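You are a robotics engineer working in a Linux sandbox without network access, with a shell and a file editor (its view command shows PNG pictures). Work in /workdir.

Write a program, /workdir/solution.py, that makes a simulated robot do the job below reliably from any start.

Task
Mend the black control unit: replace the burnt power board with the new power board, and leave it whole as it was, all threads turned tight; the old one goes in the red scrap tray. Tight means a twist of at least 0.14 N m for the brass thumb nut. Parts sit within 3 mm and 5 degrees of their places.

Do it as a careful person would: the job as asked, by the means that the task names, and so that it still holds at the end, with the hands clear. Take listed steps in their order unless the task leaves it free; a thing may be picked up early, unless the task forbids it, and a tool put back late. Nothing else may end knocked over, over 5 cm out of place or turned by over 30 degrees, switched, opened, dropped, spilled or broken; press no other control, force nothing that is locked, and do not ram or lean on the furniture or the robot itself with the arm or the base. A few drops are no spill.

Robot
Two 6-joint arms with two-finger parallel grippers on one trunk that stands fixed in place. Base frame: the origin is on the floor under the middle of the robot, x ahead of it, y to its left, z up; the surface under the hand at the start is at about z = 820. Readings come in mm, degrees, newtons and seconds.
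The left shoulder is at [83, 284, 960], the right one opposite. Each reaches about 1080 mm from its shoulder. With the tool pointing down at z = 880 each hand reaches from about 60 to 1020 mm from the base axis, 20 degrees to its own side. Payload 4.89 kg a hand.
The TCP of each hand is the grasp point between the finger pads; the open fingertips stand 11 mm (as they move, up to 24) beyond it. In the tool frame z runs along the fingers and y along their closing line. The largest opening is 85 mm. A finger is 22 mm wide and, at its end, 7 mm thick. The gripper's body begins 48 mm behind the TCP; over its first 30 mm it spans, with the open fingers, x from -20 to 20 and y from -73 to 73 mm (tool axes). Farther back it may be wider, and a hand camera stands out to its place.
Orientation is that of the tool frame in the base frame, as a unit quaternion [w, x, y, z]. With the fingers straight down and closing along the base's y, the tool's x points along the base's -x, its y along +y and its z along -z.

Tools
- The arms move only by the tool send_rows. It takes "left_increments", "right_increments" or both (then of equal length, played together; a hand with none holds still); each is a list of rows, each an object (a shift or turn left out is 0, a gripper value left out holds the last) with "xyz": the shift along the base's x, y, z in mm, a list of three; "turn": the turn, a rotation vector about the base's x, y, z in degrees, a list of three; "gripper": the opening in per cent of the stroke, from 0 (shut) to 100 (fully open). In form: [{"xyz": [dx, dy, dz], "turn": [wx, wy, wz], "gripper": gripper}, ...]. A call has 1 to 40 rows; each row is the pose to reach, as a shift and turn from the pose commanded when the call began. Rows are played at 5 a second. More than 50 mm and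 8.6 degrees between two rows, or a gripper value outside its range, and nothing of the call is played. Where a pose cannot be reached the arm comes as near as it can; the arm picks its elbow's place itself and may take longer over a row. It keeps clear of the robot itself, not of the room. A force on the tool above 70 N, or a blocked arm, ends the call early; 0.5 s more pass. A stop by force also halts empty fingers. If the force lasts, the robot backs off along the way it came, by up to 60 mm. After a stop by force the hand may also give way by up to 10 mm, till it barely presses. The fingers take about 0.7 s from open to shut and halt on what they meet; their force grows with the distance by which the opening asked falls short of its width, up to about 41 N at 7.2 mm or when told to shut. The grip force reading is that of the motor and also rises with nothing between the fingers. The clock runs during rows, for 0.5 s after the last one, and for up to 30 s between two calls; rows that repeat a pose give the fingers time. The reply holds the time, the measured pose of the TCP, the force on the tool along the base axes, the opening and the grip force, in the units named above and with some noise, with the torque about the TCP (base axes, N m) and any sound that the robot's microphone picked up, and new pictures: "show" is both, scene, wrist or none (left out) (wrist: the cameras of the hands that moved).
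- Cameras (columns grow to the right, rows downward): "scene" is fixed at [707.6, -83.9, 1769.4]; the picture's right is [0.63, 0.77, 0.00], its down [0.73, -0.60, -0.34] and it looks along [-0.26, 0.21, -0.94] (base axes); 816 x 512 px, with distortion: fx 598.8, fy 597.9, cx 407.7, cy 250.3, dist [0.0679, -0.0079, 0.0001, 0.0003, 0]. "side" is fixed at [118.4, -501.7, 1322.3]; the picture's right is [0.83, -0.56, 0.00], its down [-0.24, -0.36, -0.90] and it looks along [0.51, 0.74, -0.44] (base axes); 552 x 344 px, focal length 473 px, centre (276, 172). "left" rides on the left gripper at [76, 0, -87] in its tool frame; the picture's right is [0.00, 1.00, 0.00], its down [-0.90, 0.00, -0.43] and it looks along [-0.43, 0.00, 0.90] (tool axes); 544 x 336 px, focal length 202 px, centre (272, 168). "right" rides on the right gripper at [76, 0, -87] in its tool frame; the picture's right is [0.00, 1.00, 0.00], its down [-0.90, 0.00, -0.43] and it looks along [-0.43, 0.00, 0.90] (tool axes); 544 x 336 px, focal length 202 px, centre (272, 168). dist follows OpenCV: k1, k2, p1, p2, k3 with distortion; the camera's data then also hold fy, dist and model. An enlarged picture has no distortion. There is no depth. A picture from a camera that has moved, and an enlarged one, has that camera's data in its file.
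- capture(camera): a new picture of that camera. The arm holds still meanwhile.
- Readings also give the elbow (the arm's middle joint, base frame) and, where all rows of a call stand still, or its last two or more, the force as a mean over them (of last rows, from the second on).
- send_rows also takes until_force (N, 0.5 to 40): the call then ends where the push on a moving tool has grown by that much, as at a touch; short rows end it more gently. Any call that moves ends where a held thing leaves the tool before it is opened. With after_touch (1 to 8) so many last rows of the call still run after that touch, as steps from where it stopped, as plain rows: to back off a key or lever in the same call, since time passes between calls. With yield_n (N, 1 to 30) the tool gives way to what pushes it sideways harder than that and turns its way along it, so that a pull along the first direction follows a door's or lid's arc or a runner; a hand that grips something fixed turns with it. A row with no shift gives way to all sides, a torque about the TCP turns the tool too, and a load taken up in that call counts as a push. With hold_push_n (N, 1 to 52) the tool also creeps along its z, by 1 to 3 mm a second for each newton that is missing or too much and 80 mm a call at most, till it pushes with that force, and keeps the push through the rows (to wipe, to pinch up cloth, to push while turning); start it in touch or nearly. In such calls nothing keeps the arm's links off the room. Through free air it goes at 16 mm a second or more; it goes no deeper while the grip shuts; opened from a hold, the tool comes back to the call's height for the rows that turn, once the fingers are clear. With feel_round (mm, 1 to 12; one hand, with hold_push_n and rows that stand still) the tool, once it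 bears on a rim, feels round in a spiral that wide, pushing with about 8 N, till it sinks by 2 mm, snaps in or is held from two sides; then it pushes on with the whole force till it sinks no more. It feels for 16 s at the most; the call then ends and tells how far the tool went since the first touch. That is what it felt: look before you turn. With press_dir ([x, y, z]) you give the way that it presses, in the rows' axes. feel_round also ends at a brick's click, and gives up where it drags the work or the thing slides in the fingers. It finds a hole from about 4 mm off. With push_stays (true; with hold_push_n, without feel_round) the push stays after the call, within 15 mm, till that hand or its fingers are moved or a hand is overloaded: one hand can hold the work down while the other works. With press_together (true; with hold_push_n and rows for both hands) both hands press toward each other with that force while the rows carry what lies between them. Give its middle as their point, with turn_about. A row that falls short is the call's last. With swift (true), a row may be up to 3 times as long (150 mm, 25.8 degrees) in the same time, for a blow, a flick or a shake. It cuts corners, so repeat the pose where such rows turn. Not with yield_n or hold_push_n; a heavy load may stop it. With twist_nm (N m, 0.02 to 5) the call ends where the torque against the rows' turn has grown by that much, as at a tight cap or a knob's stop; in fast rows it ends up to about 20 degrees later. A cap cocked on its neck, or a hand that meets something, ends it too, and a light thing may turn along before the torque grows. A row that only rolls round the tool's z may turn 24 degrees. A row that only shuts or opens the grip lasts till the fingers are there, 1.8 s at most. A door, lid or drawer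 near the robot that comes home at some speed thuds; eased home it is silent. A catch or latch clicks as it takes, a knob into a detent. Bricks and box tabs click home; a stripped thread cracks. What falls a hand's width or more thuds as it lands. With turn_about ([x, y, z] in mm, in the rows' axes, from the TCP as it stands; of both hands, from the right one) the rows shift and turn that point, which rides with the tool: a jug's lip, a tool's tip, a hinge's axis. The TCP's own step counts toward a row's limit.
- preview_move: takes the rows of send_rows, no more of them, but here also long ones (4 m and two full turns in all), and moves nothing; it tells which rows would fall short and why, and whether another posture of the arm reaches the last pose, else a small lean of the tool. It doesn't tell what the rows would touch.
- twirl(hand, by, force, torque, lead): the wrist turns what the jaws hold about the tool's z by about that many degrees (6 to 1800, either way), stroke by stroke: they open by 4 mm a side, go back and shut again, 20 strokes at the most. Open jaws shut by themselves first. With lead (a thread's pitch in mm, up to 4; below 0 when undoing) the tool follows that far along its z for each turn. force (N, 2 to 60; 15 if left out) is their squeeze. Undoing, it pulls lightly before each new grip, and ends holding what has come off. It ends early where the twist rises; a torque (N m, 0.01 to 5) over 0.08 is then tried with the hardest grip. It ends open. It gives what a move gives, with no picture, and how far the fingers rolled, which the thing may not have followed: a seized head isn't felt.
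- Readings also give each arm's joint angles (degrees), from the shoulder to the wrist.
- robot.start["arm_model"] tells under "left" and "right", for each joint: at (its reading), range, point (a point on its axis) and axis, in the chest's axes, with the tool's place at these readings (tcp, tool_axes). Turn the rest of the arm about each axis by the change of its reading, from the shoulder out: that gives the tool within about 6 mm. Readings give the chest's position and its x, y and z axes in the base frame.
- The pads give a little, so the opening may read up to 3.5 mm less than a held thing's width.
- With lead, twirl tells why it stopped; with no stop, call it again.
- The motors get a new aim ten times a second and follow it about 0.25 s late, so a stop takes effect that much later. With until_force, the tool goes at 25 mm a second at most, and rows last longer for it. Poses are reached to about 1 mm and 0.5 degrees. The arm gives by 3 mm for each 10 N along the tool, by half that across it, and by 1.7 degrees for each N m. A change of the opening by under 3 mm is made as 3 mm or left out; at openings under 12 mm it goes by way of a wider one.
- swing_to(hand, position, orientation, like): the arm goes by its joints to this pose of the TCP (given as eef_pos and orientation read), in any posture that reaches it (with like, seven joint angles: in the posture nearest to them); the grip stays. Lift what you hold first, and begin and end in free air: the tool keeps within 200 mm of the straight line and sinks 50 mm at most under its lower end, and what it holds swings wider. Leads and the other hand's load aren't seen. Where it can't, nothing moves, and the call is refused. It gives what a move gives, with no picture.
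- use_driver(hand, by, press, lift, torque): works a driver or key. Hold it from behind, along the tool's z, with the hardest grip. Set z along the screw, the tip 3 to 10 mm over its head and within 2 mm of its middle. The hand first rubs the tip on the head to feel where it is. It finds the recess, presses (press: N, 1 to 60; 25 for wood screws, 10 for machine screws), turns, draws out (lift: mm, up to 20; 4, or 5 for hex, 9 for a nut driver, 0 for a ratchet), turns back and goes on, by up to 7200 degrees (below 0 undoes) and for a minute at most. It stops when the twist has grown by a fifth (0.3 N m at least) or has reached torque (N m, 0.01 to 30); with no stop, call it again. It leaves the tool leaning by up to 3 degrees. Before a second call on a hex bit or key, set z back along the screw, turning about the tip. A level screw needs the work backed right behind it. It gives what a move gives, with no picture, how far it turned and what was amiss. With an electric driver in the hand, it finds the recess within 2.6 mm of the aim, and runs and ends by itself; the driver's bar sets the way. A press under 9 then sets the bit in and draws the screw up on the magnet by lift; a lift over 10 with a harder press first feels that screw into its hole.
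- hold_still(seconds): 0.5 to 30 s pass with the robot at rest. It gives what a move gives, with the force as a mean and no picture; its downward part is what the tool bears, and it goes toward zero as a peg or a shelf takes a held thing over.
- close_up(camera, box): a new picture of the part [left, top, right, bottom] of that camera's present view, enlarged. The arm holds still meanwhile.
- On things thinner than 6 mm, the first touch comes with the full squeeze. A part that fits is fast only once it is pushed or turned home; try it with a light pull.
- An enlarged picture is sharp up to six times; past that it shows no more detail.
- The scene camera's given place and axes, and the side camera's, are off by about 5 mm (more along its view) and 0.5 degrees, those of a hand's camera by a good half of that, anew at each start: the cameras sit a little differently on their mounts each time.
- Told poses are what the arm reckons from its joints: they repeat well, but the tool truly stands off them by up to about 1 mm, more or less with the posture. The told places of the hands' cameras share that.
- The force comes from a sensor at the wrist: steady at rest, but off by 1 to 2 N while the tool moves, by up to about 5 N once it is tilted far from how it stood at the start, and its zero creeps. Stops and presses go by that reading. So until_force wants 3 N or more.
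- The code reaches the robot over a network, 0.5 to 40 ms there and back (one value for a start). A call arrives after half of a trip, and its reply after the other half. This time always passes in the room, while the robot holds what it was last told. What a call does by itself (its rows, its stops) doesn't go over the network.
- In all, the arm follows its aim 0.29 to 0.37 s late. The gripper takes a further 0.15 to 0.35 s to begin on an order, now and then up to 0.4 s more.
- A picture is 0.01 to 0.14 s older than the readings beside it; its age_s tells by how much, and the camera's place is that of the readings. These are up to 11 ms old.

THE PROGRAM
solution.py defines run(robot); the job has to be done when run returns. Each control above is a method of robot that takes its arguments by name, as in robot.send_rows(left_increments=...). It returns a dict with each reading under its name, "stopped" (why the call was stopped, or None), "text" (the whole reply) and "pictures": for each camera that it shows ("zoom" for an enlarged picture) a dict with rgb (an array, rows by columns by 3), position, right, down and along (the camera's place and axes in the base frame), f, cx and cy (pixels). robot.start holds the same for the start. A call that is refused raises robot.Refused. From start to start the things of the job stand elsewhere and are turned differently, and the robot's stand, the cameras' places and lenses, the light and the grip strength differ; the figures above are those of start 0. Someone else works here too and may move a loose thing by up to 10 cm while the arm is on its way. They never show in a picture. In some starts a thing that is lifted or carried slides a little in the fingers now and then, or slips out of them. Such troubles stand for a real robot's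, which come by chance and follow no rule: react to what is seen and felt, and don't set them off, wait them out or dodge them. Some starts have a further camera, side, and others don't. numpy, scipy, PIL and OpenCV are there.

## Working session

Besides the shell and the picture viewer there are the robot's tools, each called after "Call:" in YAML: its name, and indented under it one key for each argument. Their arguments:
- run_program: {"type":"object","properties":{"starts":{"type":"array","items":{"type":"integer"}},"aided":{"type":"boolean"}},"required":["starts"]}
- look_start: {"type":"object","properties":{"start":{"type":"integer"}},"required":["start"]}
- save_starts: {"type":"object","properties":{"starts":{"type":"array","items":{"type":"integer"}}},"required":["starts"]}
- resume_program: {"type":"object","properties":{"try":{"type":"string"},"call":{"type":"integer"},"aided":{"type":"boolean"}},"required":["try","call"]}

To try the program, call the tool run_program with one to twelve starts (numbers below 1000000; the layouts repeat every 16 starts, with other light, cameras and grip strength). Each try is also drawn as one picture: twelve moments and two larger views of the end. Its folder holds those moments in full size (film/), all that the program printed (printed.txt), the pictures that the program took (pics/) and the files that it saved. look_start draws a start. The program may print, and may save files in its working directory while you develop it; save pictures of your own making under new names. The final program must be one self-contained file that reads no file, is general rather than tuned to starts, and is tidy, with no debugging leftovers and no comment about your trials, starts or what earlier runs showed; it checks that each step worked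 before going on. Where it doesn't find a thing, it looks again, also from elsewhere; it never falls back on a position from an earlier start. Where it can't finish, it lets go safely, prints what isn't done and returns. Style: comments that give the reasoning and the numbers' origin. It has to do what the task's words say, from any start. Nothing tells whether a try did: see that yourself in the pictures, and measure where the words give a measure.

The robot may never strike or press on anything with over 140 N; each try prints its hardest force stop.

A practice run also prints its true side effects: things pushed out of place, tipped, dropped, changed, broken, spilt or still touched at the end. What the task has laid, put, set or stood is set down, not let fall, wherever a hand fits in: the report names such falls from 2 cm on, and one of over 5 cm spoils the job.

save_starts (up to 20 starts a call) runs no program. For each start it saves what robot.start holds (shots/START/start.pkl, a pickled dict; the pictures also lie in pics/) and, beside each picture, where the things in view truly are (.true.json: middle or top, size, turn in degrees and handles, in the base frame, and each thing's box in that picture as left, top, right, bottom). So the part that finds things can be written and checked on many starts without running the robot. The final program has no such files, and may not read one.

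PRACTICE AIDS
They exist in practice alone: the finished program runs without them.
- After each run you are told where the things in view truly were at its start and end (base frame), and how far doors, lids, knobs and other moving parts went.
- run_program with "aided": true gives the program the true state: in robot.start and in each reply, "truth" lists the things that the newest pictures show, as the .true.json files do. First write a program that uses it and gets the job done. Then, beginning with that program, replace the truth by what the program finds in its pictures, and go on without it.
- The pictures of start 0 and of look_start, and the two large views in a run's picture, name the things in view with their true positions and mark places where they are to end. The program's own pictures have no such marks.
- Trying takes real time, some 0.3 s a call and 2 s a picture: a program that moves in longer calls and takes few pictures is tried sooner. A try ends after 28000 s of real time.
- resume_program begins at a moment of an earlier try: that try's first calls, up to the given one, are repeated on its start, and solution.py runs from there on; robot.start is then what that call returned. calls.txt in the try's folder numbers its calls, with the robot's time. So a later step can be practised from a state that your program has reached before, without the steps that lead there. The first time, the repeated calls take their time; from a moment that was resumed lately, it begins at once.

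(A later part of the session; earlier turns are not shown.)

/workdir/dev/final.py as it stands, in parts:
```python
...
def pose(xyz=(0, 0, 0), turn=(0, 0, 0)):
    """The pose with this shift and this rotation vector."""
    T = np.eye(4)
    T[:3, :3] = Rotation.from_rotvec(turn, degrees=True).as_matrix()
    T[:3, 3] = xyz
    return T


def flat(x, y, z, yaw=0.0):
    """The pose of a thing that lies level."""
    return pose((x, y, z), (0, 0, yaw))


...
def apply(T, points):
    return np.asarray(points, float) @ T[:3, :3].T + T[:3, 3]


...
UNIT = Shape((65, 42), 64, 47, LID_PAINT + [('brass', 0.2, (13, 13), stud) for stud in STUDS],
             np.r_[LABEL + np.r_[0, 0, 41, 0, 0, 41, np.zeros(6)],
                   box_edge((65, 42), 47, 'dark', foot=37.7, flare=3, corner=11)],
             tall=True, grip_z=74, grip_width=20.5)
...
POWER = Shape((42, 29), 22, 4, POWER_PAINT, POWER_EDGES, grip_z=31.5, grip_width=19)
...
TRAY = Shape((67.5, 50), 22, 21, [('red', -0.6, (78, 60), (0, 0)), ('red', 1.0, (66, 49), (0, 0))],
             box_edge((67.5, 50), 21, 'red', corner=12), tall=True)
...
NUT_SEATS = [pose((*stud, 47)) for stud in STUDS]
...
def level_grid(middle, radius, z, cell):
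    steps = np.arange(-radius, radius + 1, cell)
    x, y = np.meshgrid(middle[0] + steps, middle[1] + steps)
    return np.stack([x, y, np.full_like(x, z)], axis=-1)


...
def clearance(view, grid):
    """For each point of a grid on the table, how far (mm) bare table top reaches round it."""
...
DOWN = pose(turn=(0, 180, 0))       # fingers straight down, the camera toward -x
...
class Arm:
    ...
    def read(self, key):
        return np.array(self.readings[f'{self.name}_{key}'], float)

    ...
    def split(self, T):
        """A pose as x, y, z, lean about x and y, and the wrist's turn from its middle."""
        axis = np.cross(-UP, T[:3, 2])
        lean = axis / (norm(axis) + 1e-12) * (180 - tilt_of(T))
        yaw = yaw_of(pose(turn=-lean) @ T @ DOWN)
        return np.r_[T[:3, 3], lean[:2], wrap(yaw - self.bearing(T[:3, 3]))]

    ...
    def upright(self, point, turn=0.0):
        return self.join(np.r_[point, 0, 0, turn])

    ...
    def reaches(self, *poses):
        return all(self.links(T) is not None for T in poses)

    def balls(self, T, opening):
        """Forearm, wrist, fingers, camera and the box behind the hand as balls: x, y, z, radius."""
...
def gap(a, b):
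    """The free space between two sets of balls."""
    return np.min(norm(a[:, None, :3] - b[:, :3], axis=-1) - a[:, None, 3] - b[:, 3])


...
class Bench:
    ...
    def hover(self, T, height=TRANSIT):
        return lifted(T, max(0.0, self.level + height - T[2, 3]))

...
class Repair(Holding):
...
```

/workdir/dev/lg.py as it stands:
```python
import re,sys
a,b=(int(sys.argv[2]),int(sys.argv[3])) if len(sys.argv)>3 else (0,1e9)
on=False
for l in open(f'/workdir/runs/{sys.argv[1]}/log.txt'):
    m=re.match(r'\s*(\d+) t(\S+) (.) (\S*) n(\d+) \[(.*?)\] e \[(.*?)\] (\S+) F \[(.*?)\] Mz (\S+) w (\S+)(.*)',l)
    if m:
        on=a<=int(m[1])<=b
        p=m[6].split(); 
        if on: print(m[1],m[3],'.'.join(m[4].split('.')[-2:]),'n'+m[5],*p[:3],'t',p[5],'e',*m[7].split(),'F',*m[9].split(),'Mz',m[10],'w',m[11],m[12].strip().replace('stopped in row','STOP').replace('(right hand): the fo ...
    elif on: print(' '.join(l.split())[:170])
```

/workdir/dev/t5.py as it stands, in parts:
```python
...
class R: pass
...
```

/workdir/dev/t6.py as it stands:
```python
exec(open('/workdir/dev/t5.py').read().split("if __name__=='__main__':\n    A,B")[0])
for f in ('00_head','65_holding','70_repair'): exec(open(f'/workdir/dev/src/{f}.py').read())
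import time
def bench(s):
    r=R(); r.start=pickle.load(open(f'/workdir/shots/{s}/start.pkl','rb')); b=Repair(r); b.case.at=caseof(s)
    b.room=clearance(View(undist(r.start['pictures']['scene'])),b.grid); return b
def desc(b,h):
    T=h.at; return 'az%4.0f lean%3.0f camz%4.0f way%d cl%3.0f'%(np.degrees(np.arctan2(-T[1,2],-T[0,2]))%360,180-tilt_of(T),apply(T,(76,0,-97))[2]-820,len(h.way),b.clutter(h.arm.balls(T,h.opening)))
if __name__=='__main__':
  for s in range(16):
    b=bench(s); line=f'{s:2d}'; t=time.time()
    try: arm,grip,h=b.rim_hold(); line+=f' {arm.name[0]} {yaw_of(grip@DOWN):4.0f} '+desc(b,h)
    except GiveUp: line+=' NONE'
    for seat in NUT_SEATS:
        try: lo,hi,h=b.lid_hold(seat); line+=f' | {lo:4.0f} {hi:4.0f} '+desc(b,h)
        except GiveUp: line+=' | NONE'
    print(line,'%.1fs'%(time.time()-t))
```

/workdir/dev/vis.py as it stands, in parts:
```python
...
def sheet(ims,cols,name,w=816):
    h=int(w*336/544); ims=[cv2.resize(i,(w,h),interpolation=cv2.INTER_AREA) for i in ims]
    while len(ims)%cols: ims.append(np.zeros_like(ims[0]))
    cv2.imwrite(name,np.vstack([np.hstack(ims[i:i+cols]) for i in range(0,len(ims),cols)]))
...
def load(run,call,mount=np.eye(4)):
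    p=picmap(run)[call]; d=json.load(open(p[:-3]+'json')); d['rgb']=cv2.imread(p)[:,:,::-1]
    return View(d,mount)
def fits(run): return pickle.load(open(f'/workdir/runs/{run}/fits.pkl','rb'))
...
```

```bash
cd /workdir; cat > dev/mkcharts.py <<'E'
exec(open('/workdir/dev/t6.py').read().split("if __name__=='__main__':\n  for s in range(16):\n    b=bench")[0])
charts={}
for s in (35,36,37,39,40,42,43,46): charts[s%16]=pickle.load(open(f'/workdir/runs/019_start{s}/chart.pkl','rb'))
for run in ('018_start16','014_start1','018_start18','018_start22','018_start25','018_start28','018_start29','018_start31'):
    s=int(run.split('start')[1])%16; F=fits(run); cal=[f for f in F if len(f['calls'])==6][0]; c=cal['calls']
    grid=level_grid((650,0),600,820,3.); room=0
    for call in [k+1 for k in c[:3]]+[c[-1]+1]: room=np.maximum(room,clearance(load(run,call),grid))
    first=lambda n:[f for f in F if f['shape']==n and f['q']>.5][0]['T']
    charts[s]=dict(room=room,case=cal['T'],new=first('POWER'),tray=first('TRAY'),mount=cal['mount'])
pickle.dump(charts,open('/workdir/dev/charts.pkl','wb'))
ims=[]
for s in range(16):
    c=charts[s]; im=cv2.cvtColor(np.uint8(np.where(c['room']>0,90+np.minimum(c['room'],80)*2,0)),cv2.COLOR_GRAY2BGR)
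    for k,sh,col in (('case',UNIT,(0,255,255)),('new',POWER,(0,255,0)),('tray',TRAY,(0,0,255))):
        x,y=sh.half; p=apply(c[k],[(x,y,0),(-x,y,0),(-x,-y,0),(x,-y,0)])[:,:2]
        cv2.polylines(im,[np.int32((p-(50,-600))/3)],True,col,1)
    im=im[50:350,60:360][::-1].copy(); cv2.putText(im,str(s),(5,20),0,.7,(255,255,0),2); ims.append(im)
cv2.imwrite('/workdir/dev/charts.png',np.vstack([np.hstack(ims[i:i+4]) for i in range(0,16,4)]))
E
python dev/mkcharts.py
```

```text
(no output)
```

View /workdir/dev/charts.png

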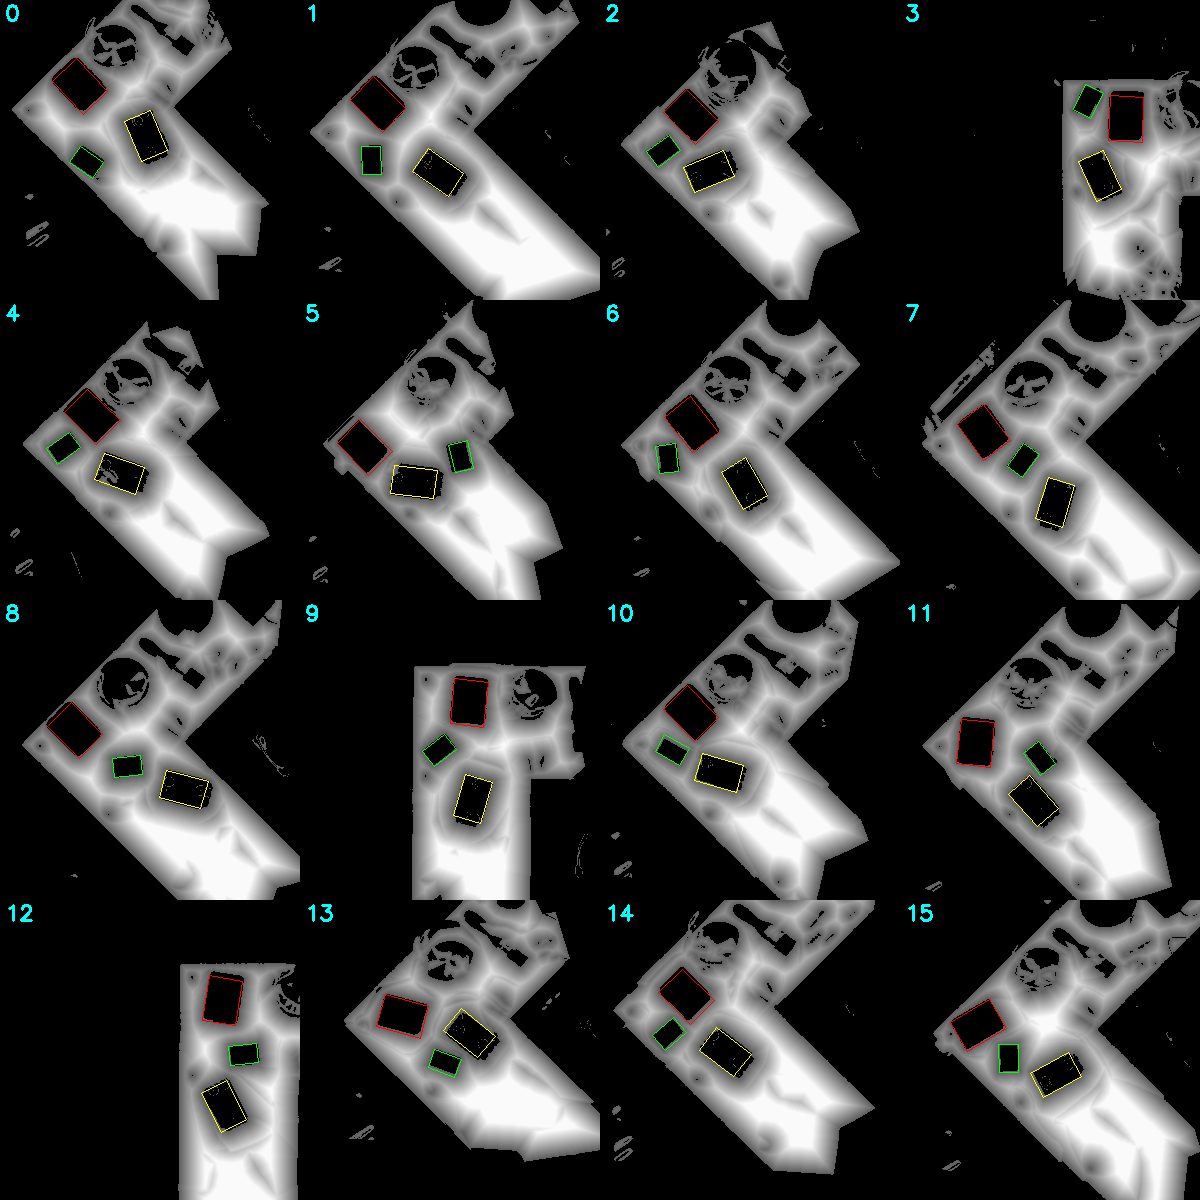

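```bash
cd /workdir; python - <<'E'
exec(open('dev/vis.py').read())
run='018_start18'; F=fits(run)
n=[(f['calls'][0],f['who'],round(f['q'],2)) for f in F if f['shape']=='NUT']; print(n)
ims=[load(run,c).rgb[:,:,::-1].astype(np.uint8) for c in (n[0][0],n[1][0],n[2][0])]
c=[f['calls'][0] for f in F if f['shape']=='UNIT']; ims.append(load(run,c[3]).rgb[:,:,::-1].astype(np.uint8))
sheet(ims,2,'dev/a.png',640)
E
tail -8 runs/018_start16/log.txt | cut -c1-260; ls runs/018_start16/film
```

```text
[(41, 'unscrew.grasp.seeming_grip', np.float64(0.71)), (55, 'set_down.regard.seeming_grip', np.float64(0.74)), (65, 'set_down.find.confirm', np.float64(0.93)), (82, 'unscrew.grasp.seeming_grip', np.float64(0.78)), (96, 'set_down.regard.seeming_grip', np.float64(0.66)), (106, 'set_down.find.confirm', np.float64(0.92)), (279, 'fetch.find.confirm', np.float64(0.84)), (284, 'fetch.grasp.seeming_grip', np.float64(0.79)), (288, 'insert.regard.seeming_grip', np.float64(0.84)), (337, 'fetch.find.confirm', np.float64(0.73)), (342, 'fetch.grasp.seeming_grip', np.float64(0.8)), (346, 'insert.regard.seeming_grip', np.float64(0.8))]
216 t425.4 r grasp.straddle.feel n8 [494.  -34.2 851.   -0.1  -0.1 117.3] e [ 0.2 -0.3 -0.2] 0.12 F [-0.5  0.2  0.3] Mz 0.01 w 30.4  
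217 t426.9 r fetch.grasp.set_fingers n2 [494.  -34.3 851.   -0.    0.  117.3] e [ 0.2 -0.4 -0.2] 0.05 F [-0.5  0.4  0.5] Mz 0.02 w 18.8  
      fit 218 fetch.grasp.seeming_grip POWER q 0.70 [493.6  -34.21 820.46 -34.55  -0.23  -0.11] d [-1.53  0.42  0.58 -0.21 -0.15  0.01]
219 t428.3 r fetch.lift.move n7 [494.1 -34.3 877.3  -0.   -0.1 117.3] e [ 0.3 -0.4 -8.9] 0.09 F [-0.6  0.6 -0.8] Mz -0.01 w 0.0 stopped in row 5 (right hand): the held thing left the tool; 
220 t429.6 r fetch.lift.move n3 [494.  -34.4 886.5  -0.1  -0.1 117.3] e [ 0.2 -0.5  0.3] 0.12 F [-1.1  0.3 -1.4] Mz 0.0 w 0.0  
221 t431.2 r lift.check_hold.set_fingers n2 [494.  -34.4 886.5  -0.1  -0.1 117.3] e [ 0.2 -0.5  0.3] 0.12 F [-1.1  0.4 -1. ] Mz -0.01 w 32.0  
222 t432.5 r check_hold.rise.move n3 [493.5 -34.3 932.3  -0.   -0.1 117.3] e [-0.3 -0.4  0.3] 0.09 F [ 0.1  0.6 -1.1] Mz 0.0 w 32.0  
wall 763.3374195098877
00_0s.png
01_18s.png
02_42s.png
03_65s.png
04_100s.png
05_124s.png
06_161s.png
07_194s.png
08_251s.png
09_300s.png
10_371s.png
11_432s.png
```

View /workdir/dev/a.png

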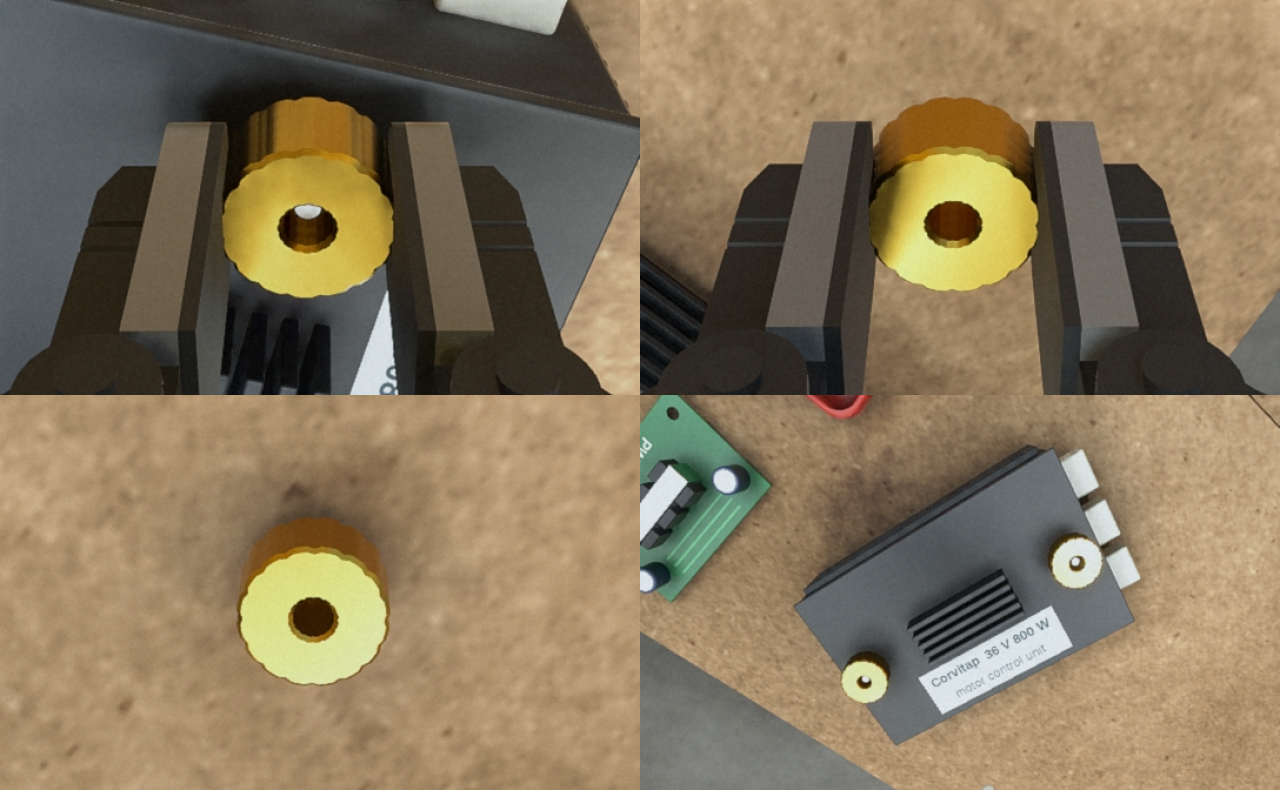

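```bash
cd /workdir; grep -h -A1 "unscrew.holding\|screw_down.confirm\|unscrew.confirm" runs/018_*/log.txt | grep "fit.*confirm" | awk '{print $6}' | tr '\n' ' '; echo; grep -h "inserted\|felt" runs/018_*/log.txt | awk '{printf "%s %s %.1f; ", $2,$3,$NF}'; echo; grep -h "fit.*grasp.seeming" runs/018_*/log.txt | sed 's/.*seeming_grip//; s/\[.*\] d/ d/' | awk '{$1=$1};1' | sort | awk 'NR%2' | cut -c1-90
cat > dev/t7.py <<'E'
exec(open('/workdir/dev/t6.py').read().split("if __name__=='__main__':\n  for s in range(16):\n    b=bench")[0])
CH=pickle.load(open('/workdir/dev/charts.pkl','rb'))
def bench(s):
    r=R(); r.start=pickle.load(open(f'/workdir/shots/{s}/start.pkl','rb')); b=Repair(r); c=CH[s]
    b.case.at,b.new.at,b.tray.at,b.room=c['case'],c['new'],c['tray'],c['room'].copy(); return b
E
python - <<'E'
exec(open('/workdir/dev/t7.py').read())
b=bench(12); hand,H=b.hand,b.helper
for seat in NUT_SEATS:
    point=apply(b.case.at@seat,(0,0,31)); tn=b.case.at@flat(0,0,0,0 if seat[0,3]>0 else 180)
    print('nut',point,[t for t in range(-166,167,22) if not hand.reaches(hand.upright(point,t),b.hover(hand.upright(point,t)))])
    res=[]
    for low,span in ((-166,332),(-166,220),(-110,220),(-54,220),(-166,110),(-110,110),(-55,110),(0,110),(55,110)):
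        work=[hand.upright(point,t) for t in np.linspace(low,low+span,int(span/25))]; work+=[b.hover(T) for T in work]
        busy=np.concatenate([hand.balls(T,32) for T in work]); best=[]
        for x,lean,swing,roll in itertools.product((-48,-20,5,25),(40,50,60,70),range(-150,151,15),(90,-90,0,180)):
            T=tn@flat(x,np.copysign(26,-swing),47+9*np.sin(np.radians(lean)),swing)@pose(turn=(0,-lean,0))@flat(0,0,24,roll)@DOWN
            if H.reaches(T): best.append((round(gap(H.balls(T,0),busy)),x,lean,swing,roll))
        print(low,span,len(best),sorted(best)[::-1][:4])
E
```

```text
0.53 0.53 0.40 0.50 0.62 0.83 0.42 0.42 0.76 0.73 0.69 0.73 0.59 0.59 0.77 0.51 0.51 0.77 0.61 0.59 0.65 0.41 0.49 0.41 0.41 0.49 0.49 0.90 
new power -0.2; logic board 1.0; lid 0.42509114600159137 0.4; first thumb 4.5; second thumb 5.1; new power -0.2; logic board 0.6; lid -0.5808108747777396 -0.6; first thumb 4.3; second thumb 5.1; 
BURNT q 0.54 d [ 0.7 -0.04 0.59 -0.17 0.4 0.12]
BURNT q 0.60 d [-0.05 -0.26 0.47 0.15 0.08 0.05]
LID q 0.32 d [-0.12 -0.43 -0.04 -0.23 -0.13 0.02]
LID q 0.38 d [ 0.47 -0.54 -0.71 -0.02 0.09 -0.05]
LID q 0.61 d [-1.23 -0.42 0.57 -0.13 0.16 -0.27]
LID q 0.68 d [-0.45 0.05 0.17 -0.11 0.26 -0.02]
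LOGIC q 0.61 d [ 0.44 -0.33 0.1 0.14 0.82 -0.35]
LOGIC q 0.66 d [ 1.48 0.36 0.22 -0.05 0.06 0.01]
LOGIC q 0.66 d [-0.34 0.5 -0.3 0.07 -0.02 -0.03]
LOGIC q 0.76 d [-0.33 -0.29 -0.06 -0.11 -0.3 -0.09]
NUT q 0.70 d [ 0.91 -0.21 -1.52 0. -1.46 -0.18]
NUT q 0.71 d [-1.91 -0.15 -1.24 -0. -0.01 2.46]
NUT q 0.75 d [ 0.03 -1.39 -0.58 -0.01 -1.97 0.5 ]
NUT q 0.75 d [ 0.35 0.7 -1.09 0. -0.13 -0.44]
NUT q 0.76 d [ 0.2 -0.25 -0.97 0.03 -1.94 -1.65]
NUT q 0.76 d [-0.35 -1.38 -1.1 -0. -2.27 -0. ]
NUT q 0.78 d [-0.95 0.49 -0.45 0.01 0.37 2.63]
NUT q 0.80 d [ 0.45 -0.22 -1.16 -0.01 -0.66 1.16]
NUT q 0.90 d [ 0.62 -0.23 -1.7 -0. 0.38 -0.05]
POWER q 0.68 d [-0.13 0.2 0.35 0.12 -0.11 -0.06]
POWER q 0.70 d [-1.53 0.42 0.58 -0.21 -0.15 0.01]
nut [ 925.88 -215.95  898.03] []
-166 332 372 [(71, -48, 70, 15, 0), (71, -48, 70, -15, 0), (70, -48, 70, 30, 0), (70, -48, 70, 0, 0)]
-166 220 372 [(71, -48, 70, 15, 0), (71, -48, 70, -15, 0), (70, -48, 70, 30, 0), (70, -48, 70, 0, 0)]
-110 220 372 [(71, -48, 70, 15, 0), (71, -48, 70, -15, 0), (70, -48, 70, 30, 0), (70, -48, 70, 0, 0)]
-54 220 372 [(71, -48, 70, 15, 0), (71, -48, 70, -15, 0), (70, -48, 70, 30, 0), (70, -48, 70, 0, 0)]
-166 110 372 [(71, -48, 70, 15, 0), (71, -48, 70, -15, 0), (70, -48, 70, 30, 0), (70, -48, 70, 0, 0)]
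-110 110 372 [(75, -48, 70, 15, 0), (73, -48, 70, 30, 0), (71, -48, 70, 45, 0), (71, -48, 70, 15, 90)]
-55 110 372 [(72, -48, 70, 15, 0), (71, -48, 70, -15, 0), (71, -48, 70, -30, 0), (70, -48, 70, 30, 0)]
0 110 372 [(71, -48, 70, 15, 180), (71, -48, 70, 15, 0), (71, -48, 70, -15, 180), (71, -48, 70, -15, 0)]
55 110 372 [(73, -48, 70, 0, 180), (73, -48, 70, 0, 0), (73, -48, 70, -15, 180), (73, -48, 70, -15, 0)]
nut [ 878.93 -123.15  898.01] []
-166 332 172 [(17, -20, 70, -120, 90), (17, -20, 70, -120, -90), (15, 5, 70, -105, 90), (15, 5, 70, -105, -90)]
-166 220 172 [(17, -20, 70, -120, 90), (17, -20, 70, -120, -90), (16, 5, 70, -105, 90), (16, 5, 70, -105, -90)]
-110 220 172 [(18, -20, 70, -120, 90), (18, -20, 70, -120, -90), (15, 5, 70, -105, 90), (15, 5, 70, -105, -90)]
-54 220 172 [(20, -20, 70, -120, 90), (19, -20, 70, -120, -90), (15, 5, 70, -105, 90), (15, 5, 70, -105, -90)]
-166 110 172 [(28, -20, 70, -120, 90), (25, -20, 70, -120, -90), (21, -20, 70, -120, 0), (21, -20, 60, -120, 90)]
-110 110 172 [(24, -20, 70, -120, 90), (21, -20, 70, -120, -90), (15, 5, 70, -105, 90), (15, 5, 70, -105, -90)]
-55 110 172 [(17, -20, 70, -120, 90), (17, -20, 70, -120, -90), (15, 5, 70, -105, 90), (15, 5, 70, -105, -90)]
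0 110 172 [(19, -20, 70, -120, 90), (19, -20, 70, -120, -90), (18, 5, 70, -105, 90), (18, 5, 70, -105, -90)]
55 110 172 [(25, -20, 70, -120, 90), (25, -20, 70, -120, -90), (21, -20, 70, -120, 0), (18, -48, 70, -135, 90)]
```

```bash
cd /workdir; grep "fit.*\(unscrew\|screw_down\).confirm" runs/018_*/log.txt | sed 's/runs.018_start//; s/.log.txt: *fit//; s/[a-z_.]*confirm UNIT//; s/\[.*\] d/ d/' | awk '{$1=$1};1' | cut -c1-70; grep -h "twists" runs/018_*/log.txt | cut -c1-120; python dev/lg.py 018_start18 281 335 | cut -c1-150 | awk 'NR<22 || NR>44'
```

```text
16 39 q 0.53 d [-0.05 0.18 -0.11 -0. 0. -0.01]
16 39 q 0.53 d [ 0.07 0.25 -0.04 0.11 0.07 -0.26]
16 83 q 0.40 d [ 0.13 -0.02 -0.02 0.1 -0. 0. ]
16 83 q 0.50 d [-1.32 1.93 1.67 0.59 0.67 0.8 ]
18 36 q 0.62 d [-0.01 0.08 -0. 0.04 -0. 0. ]
18 77 q 0.83 d [-0.06 -0.57 -0.21 0.01 0.01 0. ]
18 309 q 0.42 d [-0.13 -0.05 0.04 0.03 0. 0. ]
18 309 q 0.42 d [ 0.05 0.05 0.22 0.05 0.14 -0.09]
18 366 q 0.76 d [-0.1 -0.12 0.12 -0.07 -0.01 0. ]
19 39 q 0.73 d [-0.03 -0.22 -0.03 -0.05 -0.01 -0. ]
19 82 q 0.69 d [ 0.42 0.43 0.06 -0.06 -0. -0. ]
22 40 q 0.73 d [ 0. 0.42 -0.22 -0.06 -0. -0.02]
22 83 q 0.59 d [ 0.12 -0.45 -0.05 0.02 -0. -0.01]
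22 83 q 0.59 d [ 0.14 -0.61 -0.15 0.02 -0.22 -0.04]
25 38 q 0.77 d [-0.21 -0.06 -0.16 -0.06 0.01 -0.01]
25 81 q 0.51 d [ 0.21 -0.46 0.12 -0.19 -0. -0.01]
25 81 q 0.51 d [-0.47 -0.01 0.89 -0.23 -0.03 0.24]
25 293 q 0.77 d [-0.01 0.18 -0.47 -0.09 -0. -0.03]
25 356 q 0.61 d [-0.03 -0.44 0.16 -0.14 -0. -0.01]
28 43 q 0.59 d [ 0.28 0.09 -0.01 -0.09 -0.01 -0.01]
28 43 q 0.65 d [ 0.27 -0.63 -0.5 0.02 -1.01 -0.11]
29 42 q 0.41 d [ 0.24 -0.09 0.13 0.07 -0.01 0.01]
29 42 q 0.49 d [ 1.24 -0.63 0.54 0.6 -2.54 -0.74]
29 86 q 0.41 d [-0.4 0.38 0.05 -0.11 -0. 0. ]
29 86 q 0.41 d [-1.72 1.39 1.49 -0.53 0.39 0.82]
31 40 q 0.49 d [-0.51 -0.78 0.05 0.09 0.01 -0.02]
31 40 q 0.49 d [-0.39 -0.64 0.19 0.09 0.17 -0.19]
31 81 q 0.90 d [-0.34 0.12 -0.19 0.06 0.02 -0. ]
      twists [0.07 0.08 0.08 0.08 0.09 0.09 0.32]
      twists [0.04 0.05 0.05 0.05 0.05 0.18 0.33]
      twists [0.06 0.07 0.04 0.04 0.2  0.17 0.09 0.04 0.02 0.03 0.18 0.31]
      twists [ 0.04  0.03 -0.01  0.02  0.07  0.19  0.07  0.12  0.27]
281 r straddle.feel n15 652.6 -185.2 868.7 t 0.6 e 0.1 0.5 -0.3 F -0.6 0.3 -0.5 Mz 0.02 w 31.5 
282 r straddle.feel n8 652.7 -185.1 851.5 t 0.6 e 0.2 0.6 0.5 F -0.8 0.7 -0.7 Mz 0.01 w 31.5 
283 r grasp.set_fingers n2 652.7 -185.1 851.5 t 0.6 e 0.2 0.6 0.5 F -0.8 1. -0.3 Mz 0.02 w 20.4 
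fit 284 fetch.grasp.seeming_grip NUT q 0.79 [ 653.89 -184.91 818.39 -20.06 -0.09 0.53] d [ 1.27 0.39 -1.26 -0. -0.12 0.49]
285 r lift.move n7 652.5 -185.2 886.1 t 0.6 e -0. 0.5 0.1 F -0.5 0.9 -1.2 Mz 0.0 w 20.4 
286 r rise.move n3 652.6 -185.5 931.9 t 0.6 e 0.1 0.2 -0.1 F -0.4 0.1 -0.8 Mz -0.01 w 20.4 
287 r travel.move n5 603.6 -46.4 931.4 t 0. e 0. 0.6 -0.6 F -0.6 0.1 -0.2 Mz 0.01 w 20.4 
fit 288 insert.regard.seeming_grip NUT q 0.84 [604.18 -46.15 898.67 -7.29 0.06 0.9 ] d [ 0.08 0.14 -0.08 0. 0.3 0.08]
regard first thumb nut [-0.12 0. 0.09] across 0.04 turn [-0.31 -0.08 0. ]
289 r lower.move n2 603.6 -46.6 931.5 t 0.5 e -0.2 0.3 -0.5 F -0.5 0.2 -0.4 Mz 0.0 w 20.4 
290 r lower.feel n5 603.5 -46.7 919.9 t 0.5 e -0.3 0.2 -0.5 F -0.3 0.1 -0.6 Mz 0.02 w 20.4 
291 r settle.move n2 603.9 -46.7 916. t 0.6 e 0.1 0.2 -0.4 F -1.3 0.7 0. Mz 0.01 w 20.4 
292 r settle.move n2 603.8 -46.7 915.8 t 0.1 e -0. 0.2 -0.6 F -0.8 0.7 0. Mz 0.01 w 20.4 
293 r settle.move n2 603.7 -46.7 917.1 t 0.5 e -0.1 0.2 0.7 F -0.7 0.3 -0.3 Mz 0.01 w 20.4 
294 r lower.feel n14 603.9 -46.3 902.9 t 0.5 e 0.1 0.6 10.5 F -0.5 1.7 0.8 Mz -0.02 w 20.4 STOP 11 
inserted first thumb nut 4.464329226809468
295 r release.set_fingers n2 603.9 -46.3 903. t 0.5 e 0. 0. 0.1 F -0.6 1. 0.2 Mz 0.0 w 32.4 
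296 r rise.move n3 603.7 -46.6 931.7 t 0.5 e -0.2 -0.3 -0.3 F -0.2 0.4 -1. Mz 0.0 w 32.4 
297 r travel.move n3 556. -68. 931.7 t 0.2 e 0.3 -0.6 -0.3 F -0.2 1. -0.7 Mz 0.01 w 85.2 
fit 298 find_case.find.confirm UNIT q 0.86 [555.64 -67.34 820.01 23.06 0.03 -0.04] d [-0.14 0.02 0.11 -0.01 -0. 0.01]
299 r travel.move n9 604. -47.6 932. t 166. e 0.5 -0.6 0. F -0.9 0.2 -0.4 Mz 0.01 w 31.5 
322 r screw_down n2 604. -47.7 899.9 t 162.9 e 0.6 -0.7 0.8 F 0.3 0.6 -0.3 Mz 0.08 w 20.4 
323 r screw_down n2 604. -47.8 899.9 t 160.1 e 0.6 -0.8 0.8 F 0.5 1. -0.1 Mz 0.09 w 20.4 
324 r screw_down n2 604. -47.8 899.9 t 157. e 0.6 -0.8 0.8 F 0.2 0.9 -0.4 Mz 0.09 w 20.4 
325 r screw_down n2 604. -47.8 899.9 t 154.1 e 0.6 -0.8 0.8 F 0.3 0.3 0.4 Mz 0.09 w 20.4 
326 r screw_down n2 603.9 -47.8 899.9 t 151.1 e 0.5 -0.8 0.8 F -0.2 0.4 -0.4 Mz 0.1 w 20.4 
327 r screw_down n2 603.9 -47.9 899.9 t 148.3 e 0.5 -0.9 0.8 F 0.6 -0.1 -0.2 Mz 0.1 w 20.4 
328 r screw_down n2 603.9 -47.9 899.9 t 145.5 e 0.5 -0.9 0.8 F 0.4 0.2 0.1 Mz 0.33 w 20.4 
329 r screw_down.set_fingers n2 603.7 -47.9 900. t 145. e 0.3 -0.9 0.9 F -0.4 0.9 -0.3 Mz 0.02 w 31.2 
twists [0.07 0.08 0.08 0.08 0.09 0.09 0.32]
330 r rise.move n3 603.2 -47.6 931.9 t 145. e -0.2 -0.6 -0.1 F -0.6 0.5 -0.2 Mz -0.01 w 31.2 
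331 l holding.move n5 491. -60.7 897.4 t 149.3 e -0.6 0.2 -0.5 F 0. 2.3 -1.8 Mz -0.34 w 0.0 
332 l holding.move n3 449.6 -78.8 966.4 t 152.9 e -0.6 -0.2 -0.1 F 0.2 2.3 -1.9 Mz -0.34 w 0.0 
333 l rest.move n14 399.7 419.8 1170.4 t 0.2 e -0.6 -0.1 0.3 F 1.1 0.3 -0.6 Mz -0.01 w 0.0 
334 r travel.move n8 556.3 -68.5 932.2 t 0.2 e 0.7 -1.1 0.2 F 0.3 0.3 -0.5 Mz 0.02 w 85.2 
fit 335 find_case.find.confirm UNIT q 0.84 [555.27 -68.08 819.72 22.36 -0.01 -0.02] d [-0.63 -0.54 -0.3 -0.7 -0.03 0.02]
```

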